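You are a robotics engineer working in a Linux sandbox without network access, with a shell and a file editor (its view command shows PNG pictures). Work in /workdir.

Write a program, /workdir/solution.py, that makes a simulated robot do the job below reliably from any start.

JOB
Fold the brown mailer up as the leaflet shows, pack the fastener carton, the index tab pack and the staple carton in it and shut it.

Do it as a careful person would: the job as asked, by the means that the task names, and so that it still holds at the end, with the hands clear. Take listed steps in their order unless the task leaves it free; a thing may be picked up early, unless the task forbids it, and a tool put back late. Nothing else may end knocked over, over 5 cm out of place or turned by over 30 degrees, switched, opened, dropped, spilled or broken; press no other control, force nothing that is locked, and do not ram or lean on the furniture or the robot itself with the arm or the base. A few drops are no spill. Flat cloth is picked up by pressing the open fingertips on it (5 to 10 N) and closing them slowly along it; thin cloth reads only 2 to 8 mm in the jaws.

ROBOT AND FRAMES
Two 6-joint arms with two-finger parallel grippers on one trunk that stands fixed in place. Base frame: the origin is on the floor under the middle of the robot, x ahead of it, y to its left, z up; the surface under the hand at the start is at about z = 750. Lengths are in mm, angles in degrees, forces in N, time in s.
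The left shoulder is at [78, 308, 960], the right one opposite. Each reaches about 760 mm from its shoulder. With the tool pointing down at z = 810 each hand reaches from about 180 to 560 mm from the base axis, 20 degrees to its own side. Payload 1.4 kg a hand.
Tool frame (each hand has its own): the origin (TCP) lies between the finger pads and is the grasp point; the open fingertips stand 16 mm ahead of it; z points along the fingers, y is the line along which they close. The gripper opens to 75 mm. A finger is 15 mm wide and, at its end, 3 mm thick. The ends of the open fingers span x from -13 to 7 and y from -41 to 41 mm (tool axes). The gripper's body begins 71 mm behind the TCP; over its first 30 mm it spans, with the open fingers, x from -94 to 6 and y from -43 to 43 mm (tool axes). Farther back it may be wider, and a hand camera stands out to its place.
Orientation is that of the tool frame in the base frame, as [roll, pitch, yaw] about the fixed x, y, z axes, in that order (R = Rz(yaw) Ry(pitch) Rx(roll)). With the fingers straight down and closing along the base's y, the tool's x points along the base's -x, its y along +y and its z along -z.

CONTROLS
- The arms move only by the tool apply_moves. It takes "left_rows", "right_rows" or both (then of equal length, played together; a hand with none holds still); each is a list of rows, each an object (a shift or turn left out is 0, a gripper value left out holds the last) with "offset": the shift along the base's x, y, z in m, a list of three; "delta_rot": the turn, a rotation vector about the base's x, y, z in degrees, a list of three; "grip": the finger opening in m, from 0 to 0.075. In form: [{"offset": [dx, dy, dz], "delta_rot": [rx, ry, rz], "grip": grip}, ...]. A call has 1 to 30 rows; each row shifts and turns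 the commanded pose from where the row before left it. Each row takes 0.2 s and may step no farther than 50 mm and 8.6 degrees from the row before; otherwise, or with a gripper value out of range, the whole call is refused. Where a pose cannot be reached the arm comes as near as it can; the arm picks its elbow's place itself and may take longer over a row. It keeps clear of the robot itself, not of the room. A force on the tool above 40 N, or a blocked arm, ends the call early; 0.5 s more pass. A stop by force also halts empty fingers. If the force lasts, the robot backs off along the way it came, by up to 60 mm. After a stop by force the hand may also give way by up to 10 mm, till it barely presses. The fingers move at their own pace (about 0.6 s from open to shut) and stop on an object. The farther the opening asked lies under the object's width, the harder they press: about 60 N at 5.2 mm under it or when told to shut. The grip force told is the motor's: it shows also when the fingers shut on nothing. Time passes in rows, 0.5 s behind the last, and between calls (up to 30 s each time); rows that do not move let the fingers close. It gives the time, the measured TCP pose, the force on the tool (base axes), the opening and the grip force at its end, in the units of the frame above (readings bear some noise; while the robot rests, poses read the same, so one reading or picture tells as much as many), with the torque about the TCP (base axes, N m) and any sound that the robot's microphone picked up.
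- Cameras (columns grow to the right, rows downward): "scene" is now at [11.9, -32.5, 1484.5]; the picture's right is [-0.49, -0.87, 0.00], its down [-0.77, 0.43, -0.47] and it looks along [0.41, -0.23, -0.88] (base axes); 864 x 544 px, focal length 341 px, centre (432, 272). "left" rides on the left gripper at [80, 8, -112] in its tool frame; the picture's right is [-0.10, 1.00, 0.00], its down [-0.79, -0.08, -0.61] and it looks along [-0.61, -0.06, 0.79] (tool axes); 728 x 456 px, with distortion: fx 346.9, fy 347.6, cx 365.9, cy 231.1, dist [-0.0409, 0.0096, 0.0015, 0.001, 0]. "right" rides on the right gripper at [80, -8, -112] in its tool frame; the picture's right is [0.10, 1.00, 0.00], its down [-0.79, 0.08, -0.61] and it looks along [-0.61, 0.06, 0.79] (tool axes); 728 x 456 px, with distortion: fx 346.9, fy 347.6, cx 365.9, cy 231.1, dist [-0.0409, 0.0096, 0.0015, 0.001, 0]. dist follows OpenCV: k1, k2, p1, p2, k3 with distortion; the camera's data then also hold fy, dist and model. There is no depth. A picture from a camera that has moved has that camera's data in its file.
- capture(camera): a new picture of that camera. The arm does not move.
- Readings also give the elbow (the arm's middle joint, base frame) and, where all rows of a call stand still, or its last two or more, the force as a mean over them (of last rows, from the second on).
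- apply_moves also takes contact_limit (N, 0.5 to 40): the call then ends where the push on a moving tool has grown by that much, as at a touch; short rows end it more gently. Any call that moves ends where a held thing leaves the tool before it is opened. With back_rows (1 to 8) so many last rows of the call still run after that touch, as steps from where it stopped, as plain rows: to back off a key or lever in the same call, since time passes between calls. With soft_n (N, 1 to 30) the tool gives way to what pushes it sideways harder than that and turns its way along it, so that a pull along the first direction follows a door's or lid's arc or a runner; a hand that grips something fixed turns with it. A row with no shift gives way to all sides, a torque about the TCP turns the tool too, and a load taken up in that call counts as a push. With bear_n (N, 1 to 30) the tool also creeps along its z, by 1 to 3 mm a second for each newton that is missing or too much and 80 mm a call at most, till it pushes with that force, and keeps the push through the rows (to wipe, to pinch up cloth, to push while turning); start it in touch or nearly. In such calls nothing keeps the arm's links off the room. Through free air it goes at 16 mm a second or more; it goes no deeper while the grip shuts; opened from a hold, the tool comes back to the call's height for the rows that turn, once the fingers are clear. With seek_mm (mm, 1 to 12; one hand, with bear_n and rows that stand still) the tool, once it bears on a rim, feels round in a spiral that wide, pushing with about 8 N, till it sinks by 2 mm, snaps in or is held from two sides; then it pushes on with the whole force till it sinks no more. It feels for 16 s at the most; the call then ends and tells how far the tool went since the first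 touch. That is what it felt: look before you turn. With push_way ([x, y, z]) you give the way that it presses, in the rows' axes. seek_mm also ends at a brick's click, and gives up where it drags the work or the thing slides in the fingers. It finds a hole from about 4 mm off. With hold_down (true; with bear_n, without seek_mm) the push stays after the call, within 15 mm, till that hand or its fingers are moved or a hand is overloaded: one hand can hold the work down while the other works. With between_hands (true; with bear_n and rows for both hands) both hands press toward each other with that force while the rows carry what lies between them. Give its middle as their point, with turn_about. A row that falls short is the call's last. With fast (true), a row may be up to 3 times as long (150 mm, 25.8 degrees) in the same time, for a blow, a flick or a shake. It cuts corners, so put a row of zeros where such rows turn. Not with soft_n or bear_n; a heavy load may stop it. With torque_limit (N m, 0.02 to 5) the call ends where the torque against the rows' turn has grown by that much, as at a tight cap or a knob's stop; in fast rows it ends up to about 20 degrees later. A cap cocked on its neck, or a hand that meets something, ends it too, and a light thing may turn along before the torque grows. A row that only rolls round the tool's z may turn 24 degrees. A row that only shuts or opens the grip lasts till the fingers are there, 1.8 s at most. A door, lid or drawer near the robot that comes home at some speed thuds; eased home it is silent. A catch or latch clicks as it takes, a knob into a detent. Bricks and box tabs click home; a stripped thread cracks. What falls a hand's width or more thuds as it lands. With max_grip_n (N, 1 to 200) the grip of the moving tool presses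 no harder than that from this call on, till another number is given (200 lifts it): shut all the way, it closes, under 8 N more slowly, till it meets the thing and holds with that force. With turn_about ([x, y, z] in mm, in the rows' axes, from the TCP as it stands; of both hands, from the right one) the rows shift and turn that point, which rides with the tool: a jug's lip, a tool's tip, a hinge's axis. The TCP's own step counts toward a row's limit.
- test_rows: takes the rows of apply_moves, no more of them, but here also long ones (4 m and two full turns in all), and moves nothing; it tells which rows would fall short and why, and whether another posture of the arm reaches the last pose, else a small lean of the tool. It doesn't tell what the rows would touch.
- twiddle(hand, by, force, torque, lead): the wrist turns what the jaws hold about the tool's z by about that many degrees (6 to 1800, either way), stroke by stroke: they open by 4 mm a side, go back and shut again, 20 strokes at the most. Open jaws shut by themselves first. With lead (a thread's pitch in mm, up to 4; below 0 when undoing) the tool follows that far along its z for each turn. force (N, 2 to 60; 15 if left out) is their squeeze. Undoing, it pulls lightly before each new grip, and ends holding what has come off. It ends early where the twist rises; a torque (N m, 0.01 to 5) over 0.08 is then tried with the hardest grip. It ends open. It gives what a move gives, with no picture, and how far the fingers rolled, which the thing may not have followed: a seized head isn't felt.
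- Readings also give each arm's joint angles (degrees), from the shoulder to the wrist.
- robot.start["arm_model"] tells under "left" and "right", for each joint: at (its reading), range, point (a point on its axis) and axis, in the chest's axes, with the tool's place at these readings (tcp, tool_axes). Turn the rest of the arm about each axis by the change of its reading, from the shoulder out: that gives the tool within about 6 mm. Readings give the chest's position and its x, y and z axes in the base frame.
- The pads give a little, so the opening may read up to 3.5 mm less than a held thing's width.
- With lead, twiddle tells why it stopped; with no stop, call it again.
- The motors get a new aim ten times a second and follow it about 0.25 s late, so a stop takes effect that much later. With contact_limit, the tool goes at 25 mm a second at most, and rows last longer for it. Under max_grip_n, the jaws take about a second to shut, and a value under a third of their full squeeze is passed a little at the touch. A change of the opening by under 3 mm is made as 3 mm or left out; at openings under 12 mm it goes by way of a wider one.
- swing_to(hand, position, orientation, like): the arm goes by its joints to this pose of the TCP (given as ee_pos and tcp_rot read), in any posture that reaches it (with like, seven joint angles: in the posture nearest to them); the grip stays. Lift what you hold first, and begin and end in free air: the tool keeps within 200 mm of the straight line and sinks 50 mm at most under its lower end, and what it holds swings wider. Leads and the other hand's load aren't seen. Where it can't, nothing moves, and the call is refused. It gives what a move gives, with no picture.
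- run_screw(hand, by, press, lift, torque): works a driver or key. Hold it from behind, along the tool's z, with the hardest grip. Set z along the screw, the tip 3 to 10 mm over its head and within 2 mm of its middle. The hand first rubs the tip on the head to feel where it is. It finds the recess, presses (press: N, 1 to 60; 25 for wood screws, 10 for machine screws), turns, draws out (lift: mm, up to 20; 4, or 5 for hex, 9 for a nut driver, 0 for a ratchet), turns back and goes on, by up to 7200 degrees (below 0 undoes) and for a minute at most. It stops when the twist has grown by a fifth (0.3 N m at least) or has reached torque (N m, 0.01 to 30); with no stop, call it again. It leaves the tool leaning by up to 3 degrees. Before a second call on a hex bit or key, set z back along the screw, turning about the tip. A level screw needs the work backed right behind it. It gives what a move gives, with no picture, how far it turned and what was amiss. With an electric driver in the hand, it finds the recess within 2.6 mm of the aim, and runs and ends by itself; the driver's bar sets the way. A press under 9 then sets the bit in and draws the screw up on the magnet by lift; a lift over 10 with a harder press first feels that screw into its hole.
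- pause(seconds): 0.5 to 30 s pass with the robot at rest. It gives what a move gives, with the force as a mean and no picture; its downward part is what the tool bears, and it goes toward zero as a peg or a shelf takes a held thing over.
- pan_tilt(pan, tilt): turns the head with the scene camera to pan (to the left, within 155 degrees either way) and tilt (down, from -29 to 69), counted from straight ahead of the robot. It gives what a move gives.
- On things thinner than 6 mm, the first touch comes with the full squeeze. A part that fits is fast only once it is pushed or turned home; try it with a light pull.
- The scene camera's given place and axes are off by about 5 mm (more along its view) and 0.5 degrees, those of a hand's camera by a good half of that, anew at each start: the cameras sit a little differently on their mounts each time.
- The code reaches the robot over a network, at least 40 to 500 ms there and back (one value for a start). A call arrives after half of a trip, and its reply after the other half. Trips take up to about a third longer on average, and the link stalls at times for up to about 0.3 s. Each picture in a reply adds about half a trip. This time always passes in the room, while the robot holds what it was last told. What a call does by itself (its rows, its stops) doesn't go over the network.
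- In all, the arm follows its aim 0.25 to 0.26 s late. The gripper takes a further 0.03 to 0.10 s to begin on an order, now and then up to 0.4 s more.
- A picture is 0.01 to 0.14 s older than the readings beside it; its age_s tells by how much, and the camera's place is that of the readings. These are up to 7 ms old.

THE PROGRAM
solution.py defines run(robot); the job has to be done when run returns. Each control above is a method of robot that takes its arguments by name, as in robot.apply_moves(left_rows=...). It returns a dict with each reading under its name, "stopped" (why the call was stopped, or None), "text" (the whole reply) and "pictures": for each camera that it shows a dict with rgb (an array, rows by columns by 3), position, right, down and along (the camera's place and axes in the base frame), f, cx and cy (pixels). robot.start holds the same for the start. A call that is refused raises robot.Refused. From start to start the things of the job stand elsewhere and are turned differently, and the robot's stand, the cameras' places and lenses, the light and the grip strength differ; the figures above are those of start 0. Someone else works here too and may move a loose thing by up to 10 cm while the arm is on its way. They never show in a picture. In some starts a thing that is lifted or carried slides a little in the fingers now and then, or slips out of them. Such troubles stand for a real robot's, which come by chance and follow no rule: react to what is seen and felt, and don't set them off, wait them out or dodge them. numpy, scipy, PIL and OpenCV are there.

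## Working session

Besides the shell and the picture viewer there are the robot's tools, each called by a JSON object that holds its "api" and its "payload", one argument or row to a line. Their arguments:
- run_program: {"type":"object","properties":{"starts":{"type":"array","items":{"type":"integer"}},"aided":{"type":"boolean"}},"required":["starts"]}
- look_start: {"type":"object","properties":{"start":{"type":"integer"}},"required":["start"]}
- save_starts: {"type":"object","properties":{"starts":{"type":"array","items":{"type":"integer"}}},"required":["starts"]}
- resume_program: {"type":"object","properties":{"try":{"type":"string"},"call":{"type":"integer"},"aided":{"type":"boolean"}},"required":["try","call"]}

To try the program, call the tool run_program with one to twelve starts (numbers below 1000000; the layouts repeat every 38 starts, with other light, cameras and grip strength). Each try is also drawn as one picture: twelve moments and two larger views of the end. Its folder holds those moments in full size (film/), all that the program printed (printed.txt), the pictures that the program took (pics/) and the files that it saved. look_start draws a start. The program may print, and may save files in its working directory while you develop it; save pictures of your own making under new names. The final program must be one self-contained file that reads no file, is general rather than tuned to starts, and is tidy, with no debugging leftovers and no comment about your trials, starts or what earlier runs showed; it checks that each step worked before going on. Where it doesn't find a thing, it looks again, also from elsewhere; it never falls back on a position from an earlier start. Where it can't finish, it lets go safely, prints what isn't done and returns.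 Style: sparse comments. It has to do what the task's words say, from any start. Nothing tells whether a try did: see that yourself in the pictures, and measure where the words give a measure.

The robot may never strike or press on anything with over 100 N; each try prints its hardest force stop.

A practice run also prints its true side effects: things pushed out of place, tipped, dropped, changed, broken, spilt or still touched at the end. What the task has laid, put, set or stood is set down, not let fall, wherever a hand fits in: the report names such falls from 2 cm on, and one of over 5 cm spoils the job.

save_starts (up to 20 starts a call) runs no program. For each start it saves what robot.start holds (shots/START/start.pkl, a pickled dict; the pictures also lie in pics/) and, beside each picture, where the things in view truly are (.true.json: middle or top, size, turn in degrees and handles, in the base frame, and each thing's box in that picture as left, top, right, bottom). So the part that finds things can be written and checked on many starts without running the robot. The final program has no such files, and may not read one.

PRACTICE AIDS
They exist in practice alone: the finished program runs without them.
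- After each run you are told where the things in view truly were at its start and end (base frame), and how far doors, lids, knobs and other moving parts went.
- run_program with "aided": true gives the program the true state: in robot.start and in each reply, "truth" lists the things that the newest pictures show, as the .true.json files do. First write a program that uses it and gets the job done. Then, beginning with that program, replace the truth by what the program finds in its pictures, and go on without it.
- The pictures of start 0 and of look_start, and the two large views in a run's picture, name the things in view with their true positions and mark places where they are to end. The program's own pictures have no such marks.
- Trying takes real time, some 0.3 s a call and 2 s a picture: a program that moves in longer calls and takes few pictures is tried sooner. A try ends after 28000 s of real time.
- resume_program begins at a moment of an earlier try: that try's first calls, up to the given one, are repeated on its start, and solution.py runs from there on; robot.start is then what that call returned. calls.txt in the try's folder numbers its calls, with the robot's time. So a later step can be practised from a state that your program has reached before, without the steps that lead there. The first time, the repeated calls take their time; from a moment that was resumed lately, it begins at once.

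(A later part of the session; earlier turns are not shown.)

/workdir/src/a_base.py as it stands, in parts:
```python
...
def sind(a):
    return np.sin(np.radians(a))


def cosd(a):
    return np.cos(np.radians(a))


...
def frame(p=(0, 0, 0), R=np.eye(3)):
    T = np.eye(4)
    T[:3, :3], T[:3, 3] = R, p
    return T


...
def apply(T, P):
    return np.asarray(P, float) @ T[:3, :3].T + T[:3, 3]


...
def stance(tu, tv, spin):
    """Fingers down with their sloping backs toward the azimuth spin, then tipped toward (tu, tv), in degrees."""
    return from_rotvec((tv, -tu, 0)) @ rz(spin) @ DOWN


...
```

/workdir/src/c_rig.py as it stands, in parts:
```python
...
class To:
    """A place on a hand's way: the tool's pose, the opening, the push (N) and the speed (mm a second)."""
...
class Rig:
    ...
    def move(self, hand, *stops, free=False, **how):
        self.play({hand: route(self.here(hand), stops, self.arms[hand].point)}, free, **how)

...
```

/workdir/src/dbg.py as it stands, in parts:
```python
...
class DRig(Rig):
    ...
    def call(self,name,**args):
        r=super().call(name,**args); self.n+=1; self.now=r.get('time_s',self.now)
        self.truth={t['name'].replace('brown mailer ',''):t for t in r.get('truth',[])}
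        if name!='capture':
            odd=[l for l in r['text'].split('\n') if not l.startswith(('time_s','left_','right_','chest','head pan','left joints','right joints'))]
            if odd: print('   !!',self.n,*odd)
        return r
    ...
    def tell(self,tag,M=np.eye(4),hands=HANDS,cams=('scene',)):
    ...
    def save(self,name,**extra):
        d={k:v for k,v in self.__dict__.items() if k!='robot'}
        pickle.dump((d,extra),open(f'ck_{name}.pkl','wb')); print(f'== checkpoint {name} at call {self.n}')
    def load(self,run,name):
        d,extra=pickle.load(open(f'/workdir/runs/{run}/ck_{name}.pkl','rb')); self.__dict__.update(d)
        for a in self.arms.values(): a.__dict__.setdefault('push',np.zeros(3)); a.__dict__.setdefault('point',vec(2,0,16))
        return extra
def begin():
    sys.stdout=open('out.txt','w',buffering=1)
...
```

```bash
cd /workdir; cat src/dbg.py; cat solution.py; cat src/b_cam.py
```

```text
import sys,pickle,os,time
from c_rig import *
from PIL import Image
np.set_printoptions(precision=1,suppress=True,linewidth=200)
SHORT={'front wall':'F','back wall':'B','left front ear':'lfe','right front ear':'rfe','left back ear':'lbe','right back ear':'rbe','left outer wall':'lo','right outer wall':'ro','left wall top':'lt','right wall top':'rt','left inner wall':'li','right inner wall':'ri','lid':'L','left lid wing':'lw','right lid wing':'rw','tuck flap':'T'}
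class DRig(Rig):
    n=0; now=0; full=False; truth={}; quiet=False
    def call(self,name,**args):
        r=super().call(name,**args); self.n+=1; self.now=r.get('time_s',self.now)
        self.truth={t['name'].replace('brown mailer ',''):t for t in r.get('truth',[])}
        if name!='capture':
            odd=[l for l in r['text'].split('\n') if not l.startswith(('time_s','left_','right_','chest','head pan','left joints','right joints'))]
            if odd: print('   !!',self.n,*odd)
        return r
    def state(self):
        t=self.truth; m=t.get('brown mailer')
        s=' '.join(f"{v}={t[k]['now']:.1f}" for k,v in SHORT.items() if k in t and (abs(t[k]['now'])>.25 or self.full))
        return (f"M={m['centre'][0]:.0f},{m['centre'][1]:.0f},{m['centre'][2]:.0f} {m['yaw']:.0f} t{m['tilt']} " if m else '')+s
    def tell(self,tag,M=np.eye(4),hands=HANDS,cams=('scene',)):
        tr={}
        for c in cams:
            v=self.look(c); tr.update(self.truth); Image.fromarray(v.rgb).save(f'v_{self.n:03d}_{tag.replace(" ","_")}_{c}.jpg',quality=90)
        if cams: self.truth=tr
        s=''
        for h in hands:
            a=self.arms[h]; s+=f" {h[0]}: p={apply(inv(M),a.pose[:3,3])} e={M[:3,:3].T@(a.pose[:3,3]-a.goal[:3,3])} o={a.opening:.0f}"
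        print(f'#{self.n} {self.now:.0f}s {tag}:',self.state(),s)
    def save(self,name,**extra):
        d={k:v for k,v in self.__dict__.items() if k!='robot'}
        pickle.dump((d,extra),open(f'ck_{name}.pkl','wb')); print(f'== checkpoint {name} at call {self.n}')
    def load(self,run,name):
        d,extra=pickle.load(open(f'/workdir/runs/{run}/ck_{name}.pkl','rb')); self.__dict__.update(d)
        for a in self.arms.values(): a.__dict__.setdefault('push',np.zeros(3)); a.__dict__.setdefault('point',vec(2,0,16))
        return extra
def begin():
    sys.stdout=open('out.txt','w',buffering=1)
PARK={'left':leaning('left',(230,470,960)),'right':leaning('right',(230,-470,960))}
def calib(rig):
    rig.swing({h:(PARK[h],75) for h in HANDS})
    sv=rig.look('scene'); M=spot_blank(sv); S,q=fit_blank(sv,M,(8,5,3,2))
    X=sv.T@inv(S); M=flat(X[0,3],X[1,3],yaw_of(X)); M0=M; print('scene',M[:3,3],yaw_of(M),q)
    for h in HANDS:
        for k,(d,lean,roll) in enumerate([((-40,0,130),10,0),((-10,0,70),25,55),((-10,0,70),10,-55),((-30,0,60),35,0)]):
            p=M[:3,3]+rz(heading(h,M[:3,3]))@vec(*d)
            while slack(inverse(h,leaning(h,p,lean,roll)))<6:
                lean+=2; p=p-rz(heading(h,p))@vec(5,0,0)
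            rig.swing({h:(leaning(h,p,lean,roll),75)})
            v=rig.look(h); T,q=fit_blank(v,M,(24,20,16,12,8,5,3,3),rough=True)
            print(h,k,round(q,2),np.array(gap(M@T,v.T)))
            if q>.6:
                rig.sightings.append((v,T)); rig.tips+=[(v,t,uv) for t,uv in find_fingertips(v,rig.arms[h].opening)]
                M=rig.calibrate(M0)
        rig.swing({h:(PARK[h],75)})
    rig.scene_error=inv(sv.told)@M@S
    print('M',M[:3,3],yaw_of(M),'misfit',np.sqrt((rig.misfit**2).mean()),len(rig.tips))
    for h,a in rig.arms.items(): print(a.offset,a.mount[:3,3]-camera_mount(h)[:3,3],a.lag)
    for v,_ in rig.sightings: v.rgb=v.soft=v.hidden=None
    return M
def tool(p,z,y,at=(0,0,0)):
    z=unit(z); y=unit(np.array(y,float)-z*(z@np.array(y,float))); R=np.c_[np.cross(y,z),y,z]
    return frame(np.array(p,float)-R@vec(*at),R)
def link_frames(hand,T):
    q=inverse(hand,T); R=rz(q[0]); p=SHOULDER+R@vec(20,0,0); F=[]
    for turn,link in ((q[1],(0,0,264)),(q[2]-90,(245,0,60)),(q[3],(74,0,0))):
        R=R@ry(turn); p=p+R@vec(*link); F.append(frame(p,R))
    F.append(frame(p,R@rz(90-q[4])))
    F=[MIRROR@f for f in F] if hand=='left' else F
    return np.array(F[:3]+[F[3]]+[T@MIRROR if hand=='left' else T])
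_link,_sph=pickle.load(open('/workdir/dev/spheres.pkl','rb'))
def spheres(hand,T):
    f=link_frames(hand,T)[_link]; return np.einsum('kij,kj->ki',f[:,:3,:3],_sph[:,:3])+f[:,:3,3]
def clear(L,R):
    A,B=spheres('left',L),spheres('right',R)
    return (np.linalg.norm(A[:,None]-B[None],axis=-1)-_sph[:,3][:,None]-_sph[:,3][None]).min()
def room(hand,T):
    s=spheres(hand,T); r=_sph[:,3]; use=_link>=2
    box=np.hypot(np.maximum(s[:,0]-160,0),np.maximum(s[:,2]-885,0))-r
    cyl=np.hypot(s[:,0]-60,s[:,1]-(300 if hand=='left' else -300))-r-62
    return min(box[use].min(),cyl[use].min())
def relook(rig,M,h='right',lean=15):
    p=M[:3,3]+rz(heading(h,M[:3,3]))@vec(-40,0,110)
    rig.swing({h:(leaning(h,p,lean,0),75)})
    v=rig.look(h); T,q=fit_blank(v,M,(24,20,16,12,8,5,3,3),rough=True); X=v.T@inv(T)
    print('relook',round(q,2),X[:3,3],yaw_of(X),rig.state())
    return flat(X[0,3],X[1,3],yaw_of(X))
import sys; sys.path.insert(0,'/workdir/src')
from dbg import *
def run(robot):
    begin(); rig=DRig(robot); M=rig.load('021_start13','held')['M']; W=lambda *f: M[:3,:3]@vec(*f)
    o=45; L,R=rig.arms['left'],rig.arms['right']
    def P(p,s,arm=R): Q=stance(*s); return M@frame(vec(*p)-Q@arm.point,Q)
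    tip=lambda: apply(inv(M)@R.pose,R.point)
    def say(t,cams=()): rig.tell(t,M,[],cams=cams); print('      ',tip(),M[:3,:3].T@R.force,apply(inv(M)@L.pose,L.point))
    T=L.goal; R.point=vec(2,-o/2,16)
    rig.move('right',To(P((160,-85,50),(-8,0,90)),o))
    H=lambda z: P((-20,-35,z),(25,12,50),L)
    rig.move('left',To(T,speed=20),To(shifted(T,(0,0,25)),speed=60),To(H(20),speed=60),To(H(3),speed=20),To(H(3),push=(0,0,-12),speed=20))
    V=-85
    rig.move('right',To(P((148,V,8),(-8,0,90)),speed=60)); rig.settle('right')
    rig.move('right',To(P((148,V,0),(-8,0,90)),speed=15)); say('down',('right',))
    F=5
    rig.move('right',To(P((143.3,V,0),(-8,0,90)),speed=15),To(P((143.3,V,0),(-8,0,90)),push=W(-F,0,-1),speed=15)); say('edge')
    def go(a): m=min(a,10)/7; return To(P((89.9+53.4*cosd(a),V,53.4*sind(a)),(-8-a*.5,0,90)),push=W(-F*cosd(a)-m*sind(a),0,-F*sind(a)+m*cosd(a)),speed=15)
    for a in (4,8,14,20,28,36,45):
        rig.move('right',go(a)); say(f'a{a}')
    rig.move('right',To(go(45).T,speed=15),To(P((160,V,45),(-30,0,90)),speed=40)); say('free',('right',))
    rig.save('ear',M=M)
    o=70; R.point=vec(2,-o/2,16); V=-112; S=(-50,0,90)
    rig.move('right',To(P((155,V,20),S),o,speed=60),To(P((150,V,5),S),speed=30)); rig.settle('right'); say('low')
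    for u in (130,110,100,92,84,76):
        rig.move('right',To(P((u,V,3.5),S),speed=20,push=W(-1 if u<105 else 0,0,0))); say(f'u{u}')
    for a in (10,20,30,40,50):
        rig.move('right',To(P((76,-57.5-55*cosd(a),55*sind(a)),S),speed=20,push=W(0,2.5*sind(a),2.5*cosd(a)))); say(f'a{a}')
    say('up',('right',))
    rig.move('right',To(P((76,-112,12),S),speed=30),To(P((165,-115,12),S),speed=40)); say('out',('right',))
    rig.save('wall',M=M)
from a_base import *


# ---------------------------------------------------------------- pictures

def sample(img, uv, border=None):
    shape = uv.shape[:-1]
    uv = uv.reshape(1, -1, 2) if uv.ndim == 2 else uv
    how = dict(borderMode=cv2.BORDER_REPLICATE) if border is None else dict(borderValue=border)
    out = cv2.remap(img, uv.astype(np.float32), None, cv2.INTER_LINEAR, **how)
    return out.reshape(shape + img.shape[2:])


class View:
    """A picture with its camera; T is the best known pose, told the one that the robot gave."""

    def __init__(self, name, data):
        self.name = name
        self.rgb = data['rgb']
        self.h, self.w = self.rgb.shape[:2]
        u, _, vt = np.linalg.svd(np.array([data['right'], data['down'], data['along']], float).T)
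        self.T = self.told = frame(data['position'], u @ vt)
        self.f = vec(data['f'], data.get('fy', data['f']))
        self.centre = vec(data['cx'], data['cy'])
        self.dist = vec(*data.get('dist', [0] * 5))
        self.soft = cv2.GaussianBlur(self.rgb.astype(np.float32), (0, 0), 0.7)
        self.hidden = np.zeros((self.h, self.w), np.float32)

    def project(self, P, T=None):
        T = self.T if T is None else T
        c = (P - T[:3, 3]) @ T[:3, :3]
        z = np.maximum(c[..., 2], 1e-3)
        x, y = c[..., 0] / z, c[..., 1] / z
        k1, k2, p1, p2, k3 = self.dist
        r2 = np.minimum(x * x + y * y, 3)
        k = 1 + r2 * (k1 + r2 * (k2 + r2 * k3))
        xy = np.stack([x * k + 2 * p1 * x * y + p2 * (r2 + 2 * x * x),
                       y * k + p1 * (r2 + 2 * y * y) + 2 * p2 * x * y], -1)
        return np.clip(xy * self.f + self.centre, -9000, 9000)

    def on_level(self, uv, z):
        K = np.array([[self.f[0], 0, self.centre[0]], [0, self.f[1], self.centre[1]], [0, 0, 1]])
        n = cv2.undistortPoints(np.asarray(uv, float).reshape(-1, 1, 2), K, self.dist).reshape(-1, 2)
        d = np.c_[n, np.ones(len(n))] @ self.T[:3, :3].T
        return self.T[:3, 3] + d * ((z - self.T[2, 3]) / d[:, 2:])

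    def shows(self, uv):
        inside = (uv > 3).all(-1) & (uv < (self.w - 4, self.h - 4)).all(-1)
        return inside & (sample(self.hidden, uv) < .5)

    def hide(self, solids, grow, T=None):
        mask = np.zeros((self.h, self.w), np.uint8)
        for P in solids:
            cv2.fillConvexPoly(mask, cv2.convexHull(self.project(P, T).astype(np.int32)), 1)
        mask = cv2.dilate(mask, np.ones((2 * grow + 1,) * 2, np.uint8))
        self.hidden = np.maximum(self.hidden, mask)

    def from_above(self, T, us, vs):
        """The picture laid out on the plane of the frame T; rows run along vs."""
        U, V = np.meshgrid(us, vs)
        return sample(self.soft, self.project(apply(T, np.stack([U, V, 0 * U], -1))), 0)

    def colour_at(self, P):
        uv = self.project(P)
        uv = uv[self.shows(uv)]
        if len(uv) < 5:
            raise Trouble('the mailer is out of sight')
        return np.median(sample(self.soft, uv), 0)

    def likeness(self, colour):
        d = np.log(self.soft + 6) - np.log(colour + 6).astype(np.float32)
        light = d.mean(-1)
        tint = ((d - light[..., None]) ** 2).sum(-1)
        return np.exp(-tint / (2 * .13 ** 2)) * np.clip((light + 1.1) / .6, 0, 1)


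# ---------------------------------------------------------------- the flat blank

def arc(centre, r, a0, a1, n=5):
    return [(centre[0] + r * cosd(a), centre[1] + r * sind(a)) for a in np.linspace(a0, a1, n)]


EAR = [(92, 60.5), (140, 61), (143.3, 64.5), (143.3, 109), (118, 123.7), (92, 124.3)]
WING = [(92, 130.5), (105, 136.5), (118, 147), (130, 160), (142, 177), (142, 209), (84, 230.3)]
FLAP = [(78, 242)] + arc((62, 283.9), 16, 0, 90) + [(0, 299.9)]
NOTCH = arc((0, -126.2), 10, 90, 0) + [(89, -126.2)]
SLOTS = [[(84.5, v), (84.5, v + 22), (88.3, v + 22), (88.3, v), (84.5, v)] for v in (19.5, -41.5)]
RIM = [NOTCH, [(u, -v) for u, v in EAR[:0:-1]], [(145, -59), (162, -59)],
       [(164, -54.5), (234.5, -52.5), (234.5, -43)], [(234.5, -18), (234.5, 18)],
       [(234.5, 43), (234.5, 52.5), (164, 54.5)], [(162, 59), (145, 59)], EAR[1:], WING, FLAP]


def edge_points(chains, step=4):
    """Points along the right half's cut edges and their mirror images, with outward normals."""
    points, normals = [], []
    for chain in chains:
        for a, b in zip(np.array(chain[:-1], float), np.array(chain[1:], float)):
            n = max(1, round(np.linalg.norm(b - a) / step))
            t = unit(b - a)
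            for k in range(n):
                p = a + (b - a) * (k + .5) / n
                for s in (1, -1):
                    points.append((s * p[0], p[1], CARD))
                    normals.append((s * t[1], -t[0], 0))
    return np.array(points), np.array(normals)


BLANK_EDGE, BLANK_NORMAL = edge_points(RIM + SLOTS)
BLANK_FACE = np.array([(u, v, CARD) for u in range(-70, 71, 10) for v in range(-100, 220, 10)], float)


def spot_blank(view):
    """Rough pose of the flat blank, by its outline in a top view of the desk."""
    step = 4.
    xs, ys = np.arange(-150, 1100, step), np.arange(-850, 700, step)
    top = view.from_above(flat(0, 0, 0, TABLE + CARD), xs, ys)
    light = np.log(top[..., 1] + top[..., 2] + 12)
    n = 85
    best = (-np.inf,)
    for yaw in np.arange(-180, 180, 3.):
        stencil = np.zeros((2 * n + 1,) * 2, np.float32)
        for s in (1, -1):
            ij = np.rint((BLANK_EDGE - 6 * s * BLANK_NORMAL) @ rz(yaw).T / step).astype(int) + n
            np.add.at(stencil, (ij[:, 1], ij[:, 0]), s)
        score = cv2.matchTemplate(light, stencil, cv2.TM_CCORR)
        j, i = np.unravel_index(score.argmax(), score.shape)
        best = max(best, (score[j, i], xs[i + n], ys[j + n], yaw))
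    return flat(*best[1:])


def swing_onto_blank(view, M, like, span=72):
    """Turns a camera's pose till the blank's outline roughly covers what the picture shows."""
    like = np.where(view.hidden > 0, np.nan, cv2.GaussianBlur(like, (0, 0), 3)).astype(np.float32)
    steps = np.arange(-span, span + 1, 4.)
    shifts = np.stack(np.meshgrid(steps, steps), -1).reshape(-1, 1, 2)
    inner, outer = (apply(M, (BLANK_EDGE + s * BLANK_NORMAL)[::3]) for s in (-4, 4))
    best = (-np.inf,)
    for roll in (-5, -2.5, 0, 2.5, 5):
        T = view.T @ frame(R=rz(roll))
        a, b = (sample(like, view.project(P, T)[None] + shifts, np.nan) for P in (inner, outer))
        score = np.nansum(a - b, 1)
        best = max(best, (score.max(), roll, *shifts[score.argmax(), 0]))
    _, roll, du, dv = best
    tilt = np.degrees(vec(.9 * dv, -.85 * du, 0) / view.f[0])
    return view.T @ frame(R=rz(roll) @ from_rotvec(tilt))


def find_edges(view, like, colour, uv, normal, reach):
    """For each point, how far along its normal the card ends, and whether an end was seen."""
    s = np.arange(-reach - 2, reach + 2.1, .5)
    line = uv[:, None] + normal[:, None] * s[None, :, None]
    card, rgb = sample(like, line), sample(view.soft, line)
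    strength = np.linalg.norm(rgb[:, 2:-6] - rgb[:, 6:-2], axis=-1) / np.linalg.norm(colour)
    strength *= np.clip(card[:, :-8] - .7 * card[:, 8:], 0, 1) * (sample(view.hidden, line)[:, 4:-4] < .5)
    s = s[4:-4]
    i, k = np.arange(len(uv)), np.argmax(strength * (1 - .4 * (s / reach) ** 2), 1)
    slope = np.linalg.norm(rgb[:, 3:-5] - rgb[:, 5:-3], axis=-1)
    w = np.maximum(slope - .5 * slope[i, k][:, None], 0) * (np.abs(s[None] - s[k][:, None]) <= 2)
    return (w * s).sum(1) / (w.sum(1) + 1e-9), (strength[i, k] > .06) & (k > 0) & (k < len(s) - 1)


def fit_blank(view, M, reaches, rough=False):
    """The camera's pose relative to the flat blank, and the share of its outline that agrees."""
    colour = view.colour_at(apply(M, BLANK_FACE))
    like = view.likeness(colour)
    T = inv(M) @ (swing_onto_blank(view, M, like) if rough else view.T)
    for reach in reaches:
        uv = view.project(BLANK_EDGE, T)
        seen = view.shows(uv)
        if seen.sum() < 40:
            return T, 0.
        P, N, uv = BLANK_EDGE[seen], BLANK_NORMAL[seen], uv[seen]
        along = view.project(P + np.cross((0, 0, .5), N), T) - uv
        normal = along[:, ::-1] * (1, -1) / (np.linalg.norm(along, axis=1, keepdims=True) + 1e-9)
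        normal *= np.sign((normal * (view.project(P + .5 * N, T) - uv)).sum(1, keepdims=True))
        d, found = find_edges(view, like, colour, uv, normal, reach)
        target = uv + normal * d[:, None]
        for _ in range(4):
            def miss(x):
                moved = frame(T[:3, 3] + x[:3], from_rotvec(x[3:]) @ T[:3, :3])
                return ((target - view.project(P, moved)) * normal).sum(1)
            r = miss(np.zeros(6))
            J = np.array([(r - miss(e)) / .05 for e in .05 * np.eye(6)]).T
            w = found / (1 + (r / max(.5, reach / 4)) ** 2)
            x = np.linalg.solve(J.T @ (J * w[:, None]) + np.diag([.02] * 3 + [.3] * 3), J.T @ (w * r))
            T = frame(T[:3, 3] + x[:3], from_rotvec(x[3:]) @ T[:3, :3])
    return T, (found & (np.abs(r) < 1)).mean()


def find_fingertips(view, opening):
    """Where the two fingertips stand out against the card: (tool point, pixel) pairs."""
    mount = camera_mount(view.name)
    grey = view.soft.sum(-1)
    found = []
    for s in (1, -1):
        tip = vec(6, s * (opening / 2 + 1.5), 15.3)
        uv = view.project(tip, mount)
        u0, v0 = int(uv[0]) - 32, int(uv[1]) - 32
        patch = cv2.resize(grey[v0:v0 + 80, u0:u0 + 64], None, fx=4, fy=4, interpolation=cv2.INTER_CUBIC)
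        bright, dark = np.percentile(patch, 70), np.percentile(patch[240:], 8)
        _, labels, stats, _ = cv2.connectedComponentsWithStats((patch < (bright + dark) / 2).astype(np.uint8))
        if bright < 1.6 * dark or len(stats) < 2:
            continue
        blob = labels == 1 + stats[1:, cv2.CC_STAT_AREA].argmax()
        top = np.flatnonzero(blob.any(1))[0]
        if top < 8 or top > 240 or not (16 < blob[top + 16].sum() < 64 and blob[top + 60].sum() < 130):
            continue
        u = np.nonzero(blob[top:top + 10])[1].mean()
        found.append((tip, vec(u0 + (u + .5) / 4 - .5, v0 + top / 4 - .5)))
    return found
```

View /workdir/start0/pics/000_scene.png

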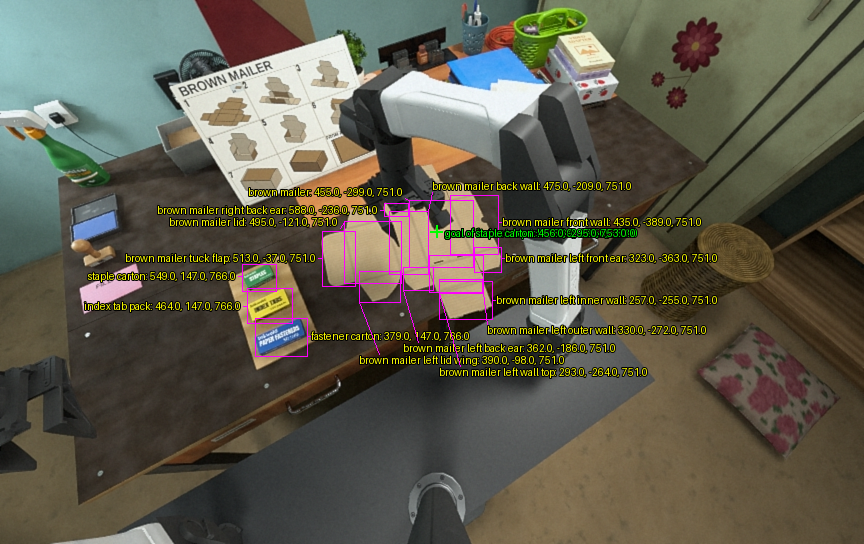

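```bash
cd /workdir; cat runs/026_start13/out.txt | cut -c1-260 | sed -z 's/\n      / /g'; ls runs/026_start13 runs/026_start13/film; cat dev/show.py; cat shots/13/pics/*scene*.true.json | head -c 4000
```

```text
#40 92s down: M=399,-60,751 -99 t0    [148.8 -83.5   0.4] [0.3 0.8 4.4] [-24.3 -37.3   1. ]
#41 94s edge: M=399,-60,751 -99 t0    [144.2 -81.8   0.7] [ 7.5 -2.7  3. ] [-24.3 -37.3   1. ]
#42 95s a4: M=399,-60,751 -99 t0 rfe=1.1   [143.5 -82.6   3.2] [ 2.3  2.7 -2.6] [-24.4 -37.3   1. ]
#43 96s a8: M=399,-60,751 -99 t0 rfe=5.5   [143.2 -82.9   7.3] [ 1.8  1.8 -1.3] [-24.4 -37.3   1. ]
#44 97s a14: M=399,-60,751 -99 t0 rfe=11.4   [142.6 -82.7  12.8] [ 2.8  2.2 -1.2] [-24.4 -37.3   1. ]
#45 98s a20: M=399,-60,751 -99 t0 rfe=16.4   [141.7 -82.7  17.5] [ 2.6  1.9 -1.5] [-24.4 -37.3   1. ]
#46 99s a28: M=399,-60,751 -99 t0 rfe=23.8   [139.2 -82.9  23.8] [3.1 2.7 0.2] [-24.4 -37.3   1. ]
#47 100s a36: M=399,-60,751 -99 t0 rfe=31.7   [136.1 -83.   30.4] [3.2 3.  0.4] [-24.4 -37.2   1. ]
#48 101s a45: M=399,-60,751 -99 t0 rfe=40.2   [131.8 -83.3  36.8] [3.3 1.3 2. ] [-24.4 -37.2   1. ]
#50 104s free: M=399,-60,751 -99 t0 rfe=16.0   [161.8 -84.   45.1] [-0.9  3.  -1.3] [-24.4 -37.3   1. ]
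== checkpoint ear at call 50
   !! 51 right hand out of reach, approached as far as the arm can: row 4 (row 4: the arm would meet the robot's body; short by 9.0 mm and 5.0 degrees)
runs/026_start13:
calls.txt
ck_ear.pkl
film
film.png
out.txt
pics
printed.txt
solution.py
v_040_down_right.jpg
v_050_free_right.jpg

runs/026_start13/film:
00_66s.png
01_74s.png
02_74s.png
03_81s.png
04_87s.png
05_87s.png
06_92s.png
07_92s.png
08_98s.png
09_103s.png
10_103s.png
11_105s.png
import sys,glob,os
from PIL import Image,ImageDraw
run=sys.argv[1] if len(sys.argv)>1 and sys.argv[1]!='-' else sorted(glob.glob('/workdir/runs/*'))[-1]
pat=sys.argv[2] if len(sys.argv)>2 else '*'
cols=int(sys.argv[3]) if len(sys.argv)>3 else 4
box=eval(sys.argv[4]) if len(sys.argv)>4 else (300,120,660,400)
fs=sorted(set(f for p in pat.split(',') for f in glob.glob(f'{run}/v_{p}*.jpg')))
w=1400//cols; h=w*7//9
W=Image.new('RGB',(w*cols,h*((len(fs)+cols-1)//cols)))
for i,f in enumerate(fs):
    im=Image.open(f)
    if 'scene' in f: im=im.crop(box).resize((w,h),Image.LANCZOS)
    else: im=im.rotate(180).crop((70,0,656,456)).resize((w,h),Image.LANCZOS)
    ImageDraw.Draw(im).text((3,3),os.path.basename(f)[2:-4],fill=(0,255,255))
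    W.paste(im,((i%cols)*w,(i//cols)*h))
W.save('/workdir/dev/v.png')
{"time_s": 0.0, "things": [{"name": "brown mailer", "centre": [356.0, -57.0, 751.0], "size": [186.0, 115.0, 3.0], "yaw": -102.0, "tilt": 0, "foot_top_z": [750.0, 753.0], "box": [462, 271, 579, 362]}, {"name": "fastener carton", "centre": [348.0, 295.0, 766.0], "size": [100.0, 42.0, 17.0], "yaw": -94.0, "tilt": 0, "foot_top_z": [758.0, 775.0], "box": [313, 240, 371, 278]}, {"name": "brown mailer inside", "top": [360.0, -58.0, 753.0], "size": [142.0, 88.0], "yaw": -102.0}, {"name": "index tab pack", "centre": [433.0, 294.0, 766.0], "size": [85.0, 45.0, 16.0], "yaw": -90.0, "tilt": 0, "foot_top_z": [758.0, 774.0], "box": [335, 208, 383, 240]}, {"name": "staple carton", "centre": [518.0, 294.0, 766.0], "size": [65.0, 38.0, 16.0], "yaw": -87.0, "tilt": 0, "foot_top_z": [758.0, 774.0], "box": [357, 179, 393, 204]}, {"name": "brown mailer front wall", "centre": [266.0, -38.0, 751.0], "moves": "turns", "axis": [0.2, 0.98, 0.0], "pivot": [300.0, -45.0, 751.0], "now": 0.0, "shut_open": [90.0, 0.0], "box": [445, 313, 555, 396]}, {"name": "goods board", "centre": [433.0, 294.0, 754.0], "size": [140.0, 250.0, 8.0], "yaw": -90.0, "tilt": 0, "foot_top_z": [750.0, 758.0], "box": [302, 172, 413, 290]}, {"name": "brown mailer right front ear", "centre": [244.0, -152.0, 751.0], "handles": [[244.0, -172.0, 751.0]], "moves": "turns", "axis": [-0.98, 0.2, 0.0], "pivot": [247.0, -126.0, 751.0], "now": -0.0, "shut_open": [90.0, 0.0], "box": [540, 362, 582, 402]}, {"name": "brown mailer left front ear", "centre": [291.0, 75.0, 751.0], "handles": [[298.0, 93.0, 751.0]], "moves": "turns", "axis": [0.98, -0.2, 0.0], "pivot": [283.0, 50.0, 751.0], "now": -0.0, "shut_open": [90.0, 0.0], "box": [425, 302, 463, 344]}, {"name": "brown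 mailer right outer wall", "centre": [330.0, -182.0, 751.0], "moves": "turns", "axis": [-0.98, 0.2, 0.0], "pivot": [337.0, -148.0, 751.0], "now": -0.0, "shut_open": [90.0, 0.0], "box": [557, 308, 616, 382]}, {"name": "brown mailer left outer wall", "centre": [382.0, 68.0, 751.0], "moves": "turns", "axis": [0.98, -0.2, 0.0], "pivot": [375.0, 34.0, 751.0], "now": -0.0, "shut_open": [90.0, 0.0], "box": [429, 249, 488, 313]}, {"name": "brown mailer back wall", "centre": [446.0, -76.0, 751.0], "moves": "turns", "axis": [-0.2, -0.98, 0.0], "pivot": [412.0, -69.0, 751.0], "now": -0.0, "shut_open": [90.0, 0.0], "box": [505, 243, 579, 308]}, {"name": "brown mailer right wall top", "centre": [323.0, -219.0, 751.0], "moves": "turns", "axis": [-0.98, 0.2, 0.0], "pivot": [323.0, -216.0, 751.0], "now": 0.0, "shut_open": [90.0, 0.0], "box": [595, 327, 618, 382]}, {"name": "brown mailer left wall top", "centre": [389.0, 106.0, 751.0], "moves": "turns", "axis": [0.98, -0.2, 0.0], "pivot": [389.0, 102.0, 751.0], "now": 0.0, "shut_open": [90.0, 0.0], "box": [427, 249, 457, 294]}, {"name": "brown mailer left inner wall", "centre": [397.0, 142.0, 751.0], "handles": [[402.0, 168.0, 751.0]], "moves": "turns", "axis": [0.98, -0.2, 0.0], "pivot": [390.0, 109.0, 751.0], "now": 0.0, "shut_open": [90.0, 0.0], "box": [397, 236, 454, 293]}, {"name": "brown mailer right back ear", "centre": [421.0, -188.0, 751.0], "handles": [[414.0, -207.0, 751.0]], "moves": "turns", "axis": [-0.98, 0.2, 0.0], "pivot": [429.0, -164.0, 751.0], "now": 0.0, "shut_open": [90.0, 0.0], "box": [578, 282, 614, 319]}]}
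```

```bash
cd /workdir; cat dev/tops.py; python3 dev/tops.py "range(0,20)"; python3 - <<'E'
import json,glob
for s in range(38):
    t={x['name']:x for f in glob.glob(f'shots/{s}/pics/*.true.json') for x in json.load(open(f))['things']}
    m=t['brown mailer']; b=t.get('goods board')
    print(s,m['centre'][:2],m['yaw'],b and (b['centre'][:2],b['yaw']),[ (k,v.get('centre')) for k,v in t.items() if 'leaflet' in k], end=' | \n')
print(sorted(set(k for s in range(38) for f in glob.glob(f'shots/{s}/pics/*.true.json') for k in [x['name'] for x in json.load(open(f))['things']] if 'brown' not in k)))
E
```

```text
import sys; sys.path.insert(0,'/workdir/src')
from dbg import *
from PIL import ImageDraw
ims=[]
for s in eval(sys.argv[1]):
    st=pickle.load(open(f'/workdir/shots/{s}/start.pkl','rb')); v=View('scene',st['pictures']['scene'])
    xs=np.arange(950,100,-3.); ys=np.arange(500,-650,-3.)
    top=v.from_above(flat(0,0,0),xs,ys).transpose(1,0,2)
    im=Image.fromarray(np.clip(top*1.3,0,255).astype(np.uint8)); d=ImageDraw.Draw(im)
    for x in range(200,900,100): d.line([(0,(950-x)/3),(6,(950-x)/3)],fill=(255,255,0)); d.text((8,(950-x)/3-5),str(x),fill=(255,255,0))
    for y in range(-600,500,100): d.line([((500-y)/3,275),((500-y)/3,283)],fill=(255,255,0) if y else (255,0,0))
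    d.line([(500/3,0),(500/3,283)],fill=(255,0,0))
    d.text((40,2),str(s),fill=(0,255,255)); ims.append(im)
w,h=ims[0].size; c=4
W=Image.new('RGB',(w*c,h*((len(ims)+c-1)//c)))
for i,im in enumerate(ims): W.paste(im,((i%c)*w,(i//c)*h))
W.save('/workdir/dev/v.png')
0 [455.0, -299.0] -12.0 None [] | 
1 [374.0, -171.0] -98.0 None [] | 
2 [481.0, -269.0] -79.0 None [] | 
3 [498.0, -301.0] -58.0 None [] | 
4 [441.0, -270.0] -134.0 None [] | 
5 [432.0, -125.0] -87.0 ([425.0, 290.0], -90.0) [] | 
6 [433.0, -245.0] -97.0 ([475.0, 190.0], -90.0) [] | 
7 [325.0, -214.0] -99.0 None [] | 
8 [457.0, -180.0] -45.0 None [] | 
9 [469.0, -154.0] -89.0 None [] | 
10 [385.0, -183.0] -72.0 None [] | 
11 [436.0, -132.0] -90.0 ([475.0, 290.0], -90.0) [] | 
12 [417.0, -171.0] -93.0 None [] | 
13 [356.0, -57.0] -102.0 ([433.0, 294.0], -90.0) [] | 
14 [411.0, -272.0] -90.0 ([425.0, 90.0], -90.0) [] | 
15 [376.0, -211.0] -39.0 ([375.0, 140.0], -90.0) [] | 
16 [359.0, -103.0] -86.0 ([425.0, 240.0], -90.0) [] | 
17 [425.0, -97.0] -70.0 ([425.0, 290.0], -90.0) [] | 
18 [275.0, -172.0] -97.0 ([375.0, 190.0], -90.0) [] | 
19 [448.0, -173.0] -96.0 ([475.0, 190.0], -90.0) [] | 
20 [400.0, -264.0] -89.0 None [] | 
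21 [420.0, -163.0] -122.0 ([475.0, 240.0], -90.0) [] | 
22 [388.0, -265.0] -48.0 None [] | 
23 [453.0, -165.0] -87.0 None [] | 
24 [407.0, -216.0] -95.0 None [] | 
25 [360.0, -171.0] -106.0 ([398.0, 197.0], -90.0) [] | 
26 [420.0, -169.0] -104.0 ([412.0, 248.0], -88.0) [] | 
27 [421.0, -265.0] -50.0 None [] | 
28 [329.0, -212.0] -108.0 None [] | 
29 [446.0, -233.0] -64.0 None [] | 
30 [414.0, -218.0] -74.0 ([425.0, 140.0], -90.0) [] | 
31 [404.0, -121.0] -75.0 ([425.0, 240.0], -90.0) [] | 
32 [364.0, -225.0] -77.0 None [] | 
33 [468.0, -222.0] -108.0 None [] | 
34 [444.0, -225.0] -57.0 None [] | 
35 [403.0, -65.0] -105.0 ([475.0, 290.0], -90.0) [] | 
36 [392.0, -262.0] -83.0 None [] | 
37 [445.0, -273.0] -87.0 None [] | 
['fastener carton', 'goods board', 'index tab pack', 'staple carton', 'stationery drawer']
```

View /workdir/dev/v.png

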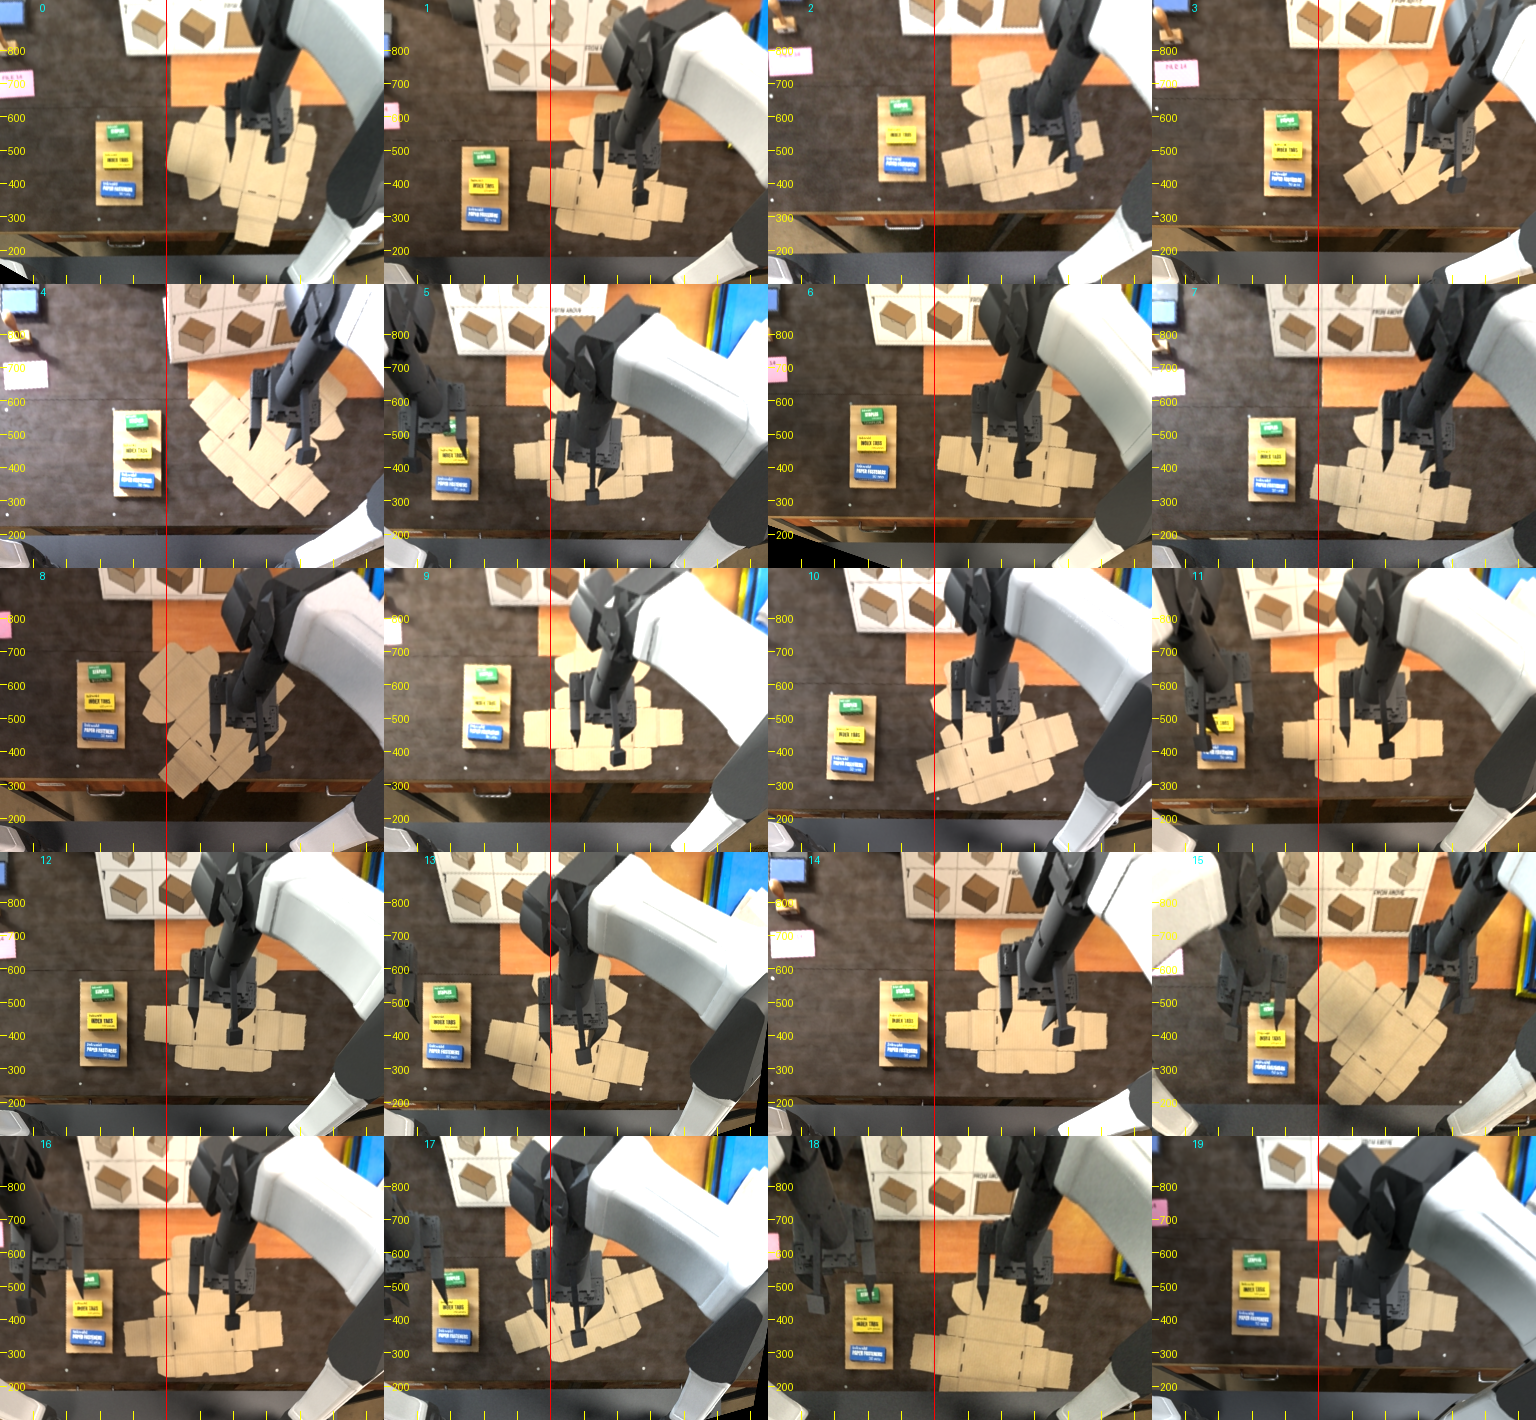

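```bash
cd /workdir; cat > solution.py <<'E'
import sys; sys.path.insert(0,'/workdir/src')
from dbg import *
def run(robot):
    begin(); rig=DRig(robot); M=rig.load('026_start13','ear')['M']; W=lambda *f: M[:3,:3]@vec(*f)
    o=45; L,R=rig.arms['left'],rig.arms['right']
    def P(p,s,arm=R): Q=stance(*s); return M@frame(vec(*p)-Q@arm.point,Q)
    tip=lambda: apply(inv(M)@R.pose,R.point)
    def say(t,cams=('scene',)): rig.tell(t,M,[],cams=cams); print('      ',tip(),M[:3,:3].T@R.force)
    V=-88; S=(-25,0,100)
    def on(a,r=38,f=1.3,off=1.35,S=S,sp=40):
        return To(P((89.9+r*cosd(a)+off*sind(a),V,1.35+r*sind(a)-off*cosd(a)),S),push=W(-f*sind(a),0,f*cosd(a)),speed=sp)
    rig.move('right',To(P((155,V,6),S),speed=40),To(P((138,V,7),S),speed=20)); say('wedge')
    rig.move('right',on(20,f=1),on(40),on(60),on(75),on(90)); say('a90')
    rig.move('right',on(70,f=.7),on(50,f=0),on(20,45,f=0)); say('rel')
    rig.move('right',on(40),on(60),on(75),on(90)); say('a90')
    rig.call('pause',seconds=30); rig.call('pause',seconds=30); say('held')
    rig.move('right',on(70,f=.7),on(50,f=0),on(20,45,f=0)); say('rel')
    rig.move('right',on(40),on(60),on(75),on(90),on(110),on(130),on(150),on(165)); say('a165')
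    rig.move('right',on(176,f=3)); say('a176')
    rig.move('right',on(176,f=6)); say('a176 6N')
    rig.move('right',on(165),on(150),on(130),on(110,f=.5),on(90,f=0),on(70,f=0),on(50,f=0)); say('rel',('right',))
    rig.call('pause',seconds=20); say('later')
    rig.save('flat',M=M)
    # open it again with the outer face of the finger
    rig.move('right',To(P((125,V,75),S)),To(P((60,V,75),(0,0,100))),To(P((60,V,38),(0,0,100)),speed=60))
    S2=(0,0,100)
    back=lambda a,f: on(a,f=-f,off=-4.5,S=S2)
    for a in (70,45,15):
        rig.move('right',*[back(b,1) for b in range(100,a-1,-5)]); say(f'open{a}')
        rig.move('right',*[back(b,0) for b in range(a,115,10)]); say('rel')
    rig.save('reopened',M=M)
E
```

```text
(no output)
```

{"api": "resume_program", "payload": {
  "try": "026_start13",
  "call": 50,
  "aided": true
}}

```text
start 13: the program crashed; ended at 208 s after 24 calls; force stops 0; side effects: mailer is still touched; picture: runs/027_start13/film.png
truly, at the start (base frame, mm): brown mailer middle [356.0, -57.0, 751.0], turned -102.0 degrees; fastener carton middle [348.0, 295.0, 766.0], turned -94.0 degrees; brown mailer inside top [360.0, -58.0, 753.0], turned -102.0 degrees; index tab pack middle [433.0, 294.0, 766.0], turned -90.0 degrees; staple carton middle [518.0, 294.0, 766.0], turned -87.0 degrees; brown mailer front wall middle [266.0, -38.0, 751.0], turned to 0.0 degrees (shut 90.0, open 0.0); goods board middle [433.0, 294.0, 754.0], turned -90.0 degrees; brown mailer right front ear middle [244.0, -152.0, 751.0], turned to -0.0 degrees (shut 90.0, open 0.0); brown mailer left front ear middle [291.0, 75.0, 751.0], turned to -0.0 degrees (shut 90.0, open 0.0); brown mailer right outer wall middle [330.0, -182.0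, 751.0], turned to -0.0 degrees (shut 90.0, open 0.0); brown mailer left outer wall middle [382.0, 68.0, 751.0], turned to -0.0 degrees (shut 90.0, open 0.0); brown mailer back wall middle [446.0, -76.0, 751.0], turned to -0.0 degrees (shut 90.0, open 0.0); brown mailer right wall top middle [323.0, -219.0, 751.0], turned to 0.0 degrees (shut 90.0, open 0.0); brown mailer left wall top middle [389.0, 106.0, 751.0], turned to 0.0 degrees (shut 90.0, open 0.0); brown mailer left inner wall middle [397.0, 142.0, 751.0], turned to 0.0 degrees (shut 90.0, open 0.0); brown mailer right back ear middle [421.0, -188.0, 751.0], turned to 0.0 degrees (shut 90.0, open 0.0)
truly, at the end (base frame, mm): brown mailer middle [399.0, -60.0, 751.0], turned -99.0 degrees; fastener carton middle [348.0, 295.0, 766.0], turned -94.0 degrees; brown mailer inside top [403.0, -60.0, 753.0], turned -99.0 degrees; index tab pack middle [433.0, 294.0, 766.0], turned -90.0 degrees; staple carton middle [518.0, 294.0, 766.0], turned -87.0 degrees; brown mailer front wall middle [309.0, -45.0, 751.0], turned to 0.0 degrees (shut 90.0, open 0.0); brown mailer right front ear middle [296.0, -132.0, 777.0], turned to 94.8 degrees (shut 90.0, open 0.0); brown mailer left front ear middle [329.0, 69.0, 752.0], turned to 0.0 degrees (shut 90.0, open 0.0); brown mailer left outer wall middle [420.0, 67.0, 751.0], turned to 0.0 degrees (shut 90.0, open 0.0); brown mailer back wall middle [490.0, -75.0, 751.0], turned to -0.0 degrees (shut 90.0, open 0.0); brown mailer left wall top middle [426.0, 104.0, 752.0], turned to -0.0 degrees (shut 90.0, open 0.0); brown mailer right outer wall middle [379.0, -186.0, 752.0], turned to 0.0 degrees (shut 90.0, open 0.0); brown mailer right wall top middle [373.0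, -223.0, 752.0], turned to 0.0 degrees (shut 90.0, open 0.0); brown mailer left inner wall middle [432.0, 141.0, 752.0], turned to -0.0 degrees (shut 90.0, open 0.0); brown mailer right back ear middle [470.0, -189.0, 752.0], turned to 0.0 degrees (shut 90.0, open 0.0); brown mailer right inner wall middle [367.0, -260.0, 752.0], turned to -0.0 degrees (shut 90.0, open 0.0)
truly, parts that move: brown mailer front wall turns from 90 (shut) to 0 (open) degrees: 0 at the start, 0 to 0.2 on the way, 0 at the end; brown mailer right front ear turns from 90 (shut) to 0 (open) degrees: -0 at the start, -0 to 172 on the way, 94.8 at the end; brown mailer left front ear turns from 90 (shut) to 0 (open) degrees: -0 at the start, -0 to -0 on the way, 0 at the end; brown mailer right outer wall turns from 90 (shut) to 0 (open) degrees: -0 at the start, -0 to -0 on the way, 0 at the end; brown mailer left outer wall turns from 90 (shut) to 0 (open) degrees: -0 at the start, -0 to -0 on the way, 0 at the end; brown mailer back wall turns from 90 (shut) to 0 (open) degrees: -0 at the start, -0 to -0 on the way, -0 at the end; brown mailer right wall top turns from 90 (shut) to 0 (open) degrees: 0 at the start, 0 to 0 on the way, 0 at the end; brown mailer left wall top turns from 90 (shut) to 0 (open) degrees: 0 at the start, 0 to 0 on the way, -0 at the end
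Traceback (most recent call last):
  File "solution.py", line 25, in run
    rig.move('right',To(P((125,V,75),S)),To(P((60,V,75),(0,0,100))),To(P((60,V,38),(0,0,100)),speed=60))
    ~~~~~~~~^^^^^^^^^^^^^^^^^^^^^^^^^^^^^^^^^^^^^^^^^^^^^^^^^^^^^^^^^^^^^^^^^^^^^^^^^^^^^^^^^^^^^^^^^^^^
  File "/workdir/src/c_rig.py", line 96, in move
    self.play({hand: route(self.here(hand), stops, self.arms[hand].point)}, free, **how)
    ~~~~~~~~~^^^^^^^^^^^^^^^^^^^^^^^^^^^^^^^^^^^^^^^^^^^^^^^^^^^^^^^^^^^^^^^^^^^^^^^^^^^
  File "/workdir/src/c_rig.py", line 58, in play
    self.send(plans, **how)
    ~~~~~~~~~^^^^^^^^^^^^^^
  File "/workdir/src/c_rig.py", line 89, in send
    raise Trouble('stopped: ' + reply['text'])
a_base.Trouble: stopped: time_s: 208.4
left_ee_pos: [361.8, -23.2, 768.7]
left_tcp_rot: [-164.1, 23.9, 136.5]
left_contact_force: [-0.6, 1.1, 15.7]
left_ft_torque: [0.07, 0.06, 0.02]
left_opening: 0.0
left_grip_force: 43.0
left_joint angles: [40.9, 40.8, 0.0, 102.1, 14.0, 73.0, -2.5]
left_elbow: [205.8, 174.0, 1160.0]
right_ee_pos: [303.0, -74.5, 847.5]
right_tcp_rot: [172.5, 6.2, -179.1]
right_contact_force: [-2.7, -3.6, -0.9]
right_ft_torque: [0.06, -0.01, 0.03]
right_opening: 44.9
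right_grip_force: 0.0
right_joint angles: [37.2, 18.6, 0.0, 113.8, 38.1, 87.6, 36.0]
right_elbow: [143.0, -236.9, 1210.1]
right hand out of reach, approached as far as the arm can: row 7 (row 7: the arm would meet the other arm; short by 11.0 mm and 3.0 degrees)
right joints allow a turn about the tool's z of: [80.0, 0.0]
the right forearm leant on something, up to 4 N
chest position: [-0.2, -0.1, 960.1]
chest axes: [[1.0, 0.0, 0.0002], [0.0, 1.0, 0.0], [-0.0002, 0.0, 1.0]]
head pan, tilt: [17.9, 62.8]
```

```bash
cd /workdir; cat > dev/o <<'E'
#!/bin/bash
d=${1:-$(ls -d /workdir/runs/* | tail -1)}
cat $d/out.txt | cut -c1-${W:-260} | sed -z 's/\n      / /g'
grep -A12 Traceback $d/printed.txt | tail -8
E
chmod +x dev/o; dev/o
```

```text
#52 106s wedge: M=399,-60,751 -99 t0 rfe=14.4   [143.  -86.4   5.3] [ 3.1 -1.3  1.9]
#54 109s a90: M=399,-60,751 -99 t0 rfe=85.1   [ 96.7 -86.2  38.8] [ 3.4 -1.3  0.5]
#56 111s rel: M=399,-60,751 -99 t0 rfe=41.3   [134.7 -87.3  14.8] [-0.2 -0.2  1.5]
#58 113s a90: M=399,-60,751 -99 t0 rfe=92.3   [ 92.3 -86.3  37.9] [ 3.2 -1.9  0. ]
#61 174s held: M=399,-60,751 -99 t0 rfe=97.1   [ 92.3 -86.3  37.9] [ 3.2 -1.9  0. ]
#63 176s rel: M=399,-60,751 -99 t0 rfe=56.5   [135.3 -87.4  14.3] [-0.3  0.   1.9]
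#65 180s a165: M=399,-60,751 -99 t0 rfe=164.6   [ 58.6 -87.1  12.7] [ 6.4 -3.2  6.5]
#67 181s a176: M=399,-60,751 -99 t0 rfe=172.0   [ 57.7 -87.8   7.4] [ 5.1 -0.9  9.1]
#69 182s a176 6N: M=399,-60,751 -99 t0 rfe=172.0   [ 57.9 -88.    7.1] [ 4.6  0.9 12.7]
#71 186s rel: M=399,-60,751 -99 t0 rfe=94.8   [116.7 -86.   28.9] [-0.6 -0.6  2.3]
#73 206s later: M=399,-60,751 -99 t0 rfe=94.8   [116.7 -86.   28.9] [-0.6 -0.6  2.3]
== checkpoint flat at call 73
   !! 74 right hand out of reach, approached as far as the arm can: row 7 (row 7: the arm would meet the other arm; short by 11.0 mm and 3.0 degrees) the right forearm leant on something, up to 4 N
  File "solution.py", line 25, in run
    rig.move('right',To(P((125,V,75),S)),To(P((60,V,75),(0,0,100))),To(P((60,V,38),(0,0,100)),speed=60))
    ~~~~~~~~^^^^^^^^^^^^^^^^^^^^^^^^^^^^^^^^^^^^^^^^^^^^^^^^^^^^^^^^^^^^^^^^^^^^^^^^^^^^^^^^^^^^^^^^^^^^
  File "/workdir/src/c_rig.py", line 96, in move
    self.play({hand: route(self.here(hand), stops, self.arms[hand].point)}, free, **how)
    ~~~~~~~~~^^^^^^^^^^^^^^^^^^^^^^^^^^^^^^^^^^^^^^^^^^^^^^^^^^^^^^^^^^^^^^^^^^^^^^^^^^^
  File "/workdir/src/c_rig.py", line 58, in play
    self.send(plans, **how)
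```

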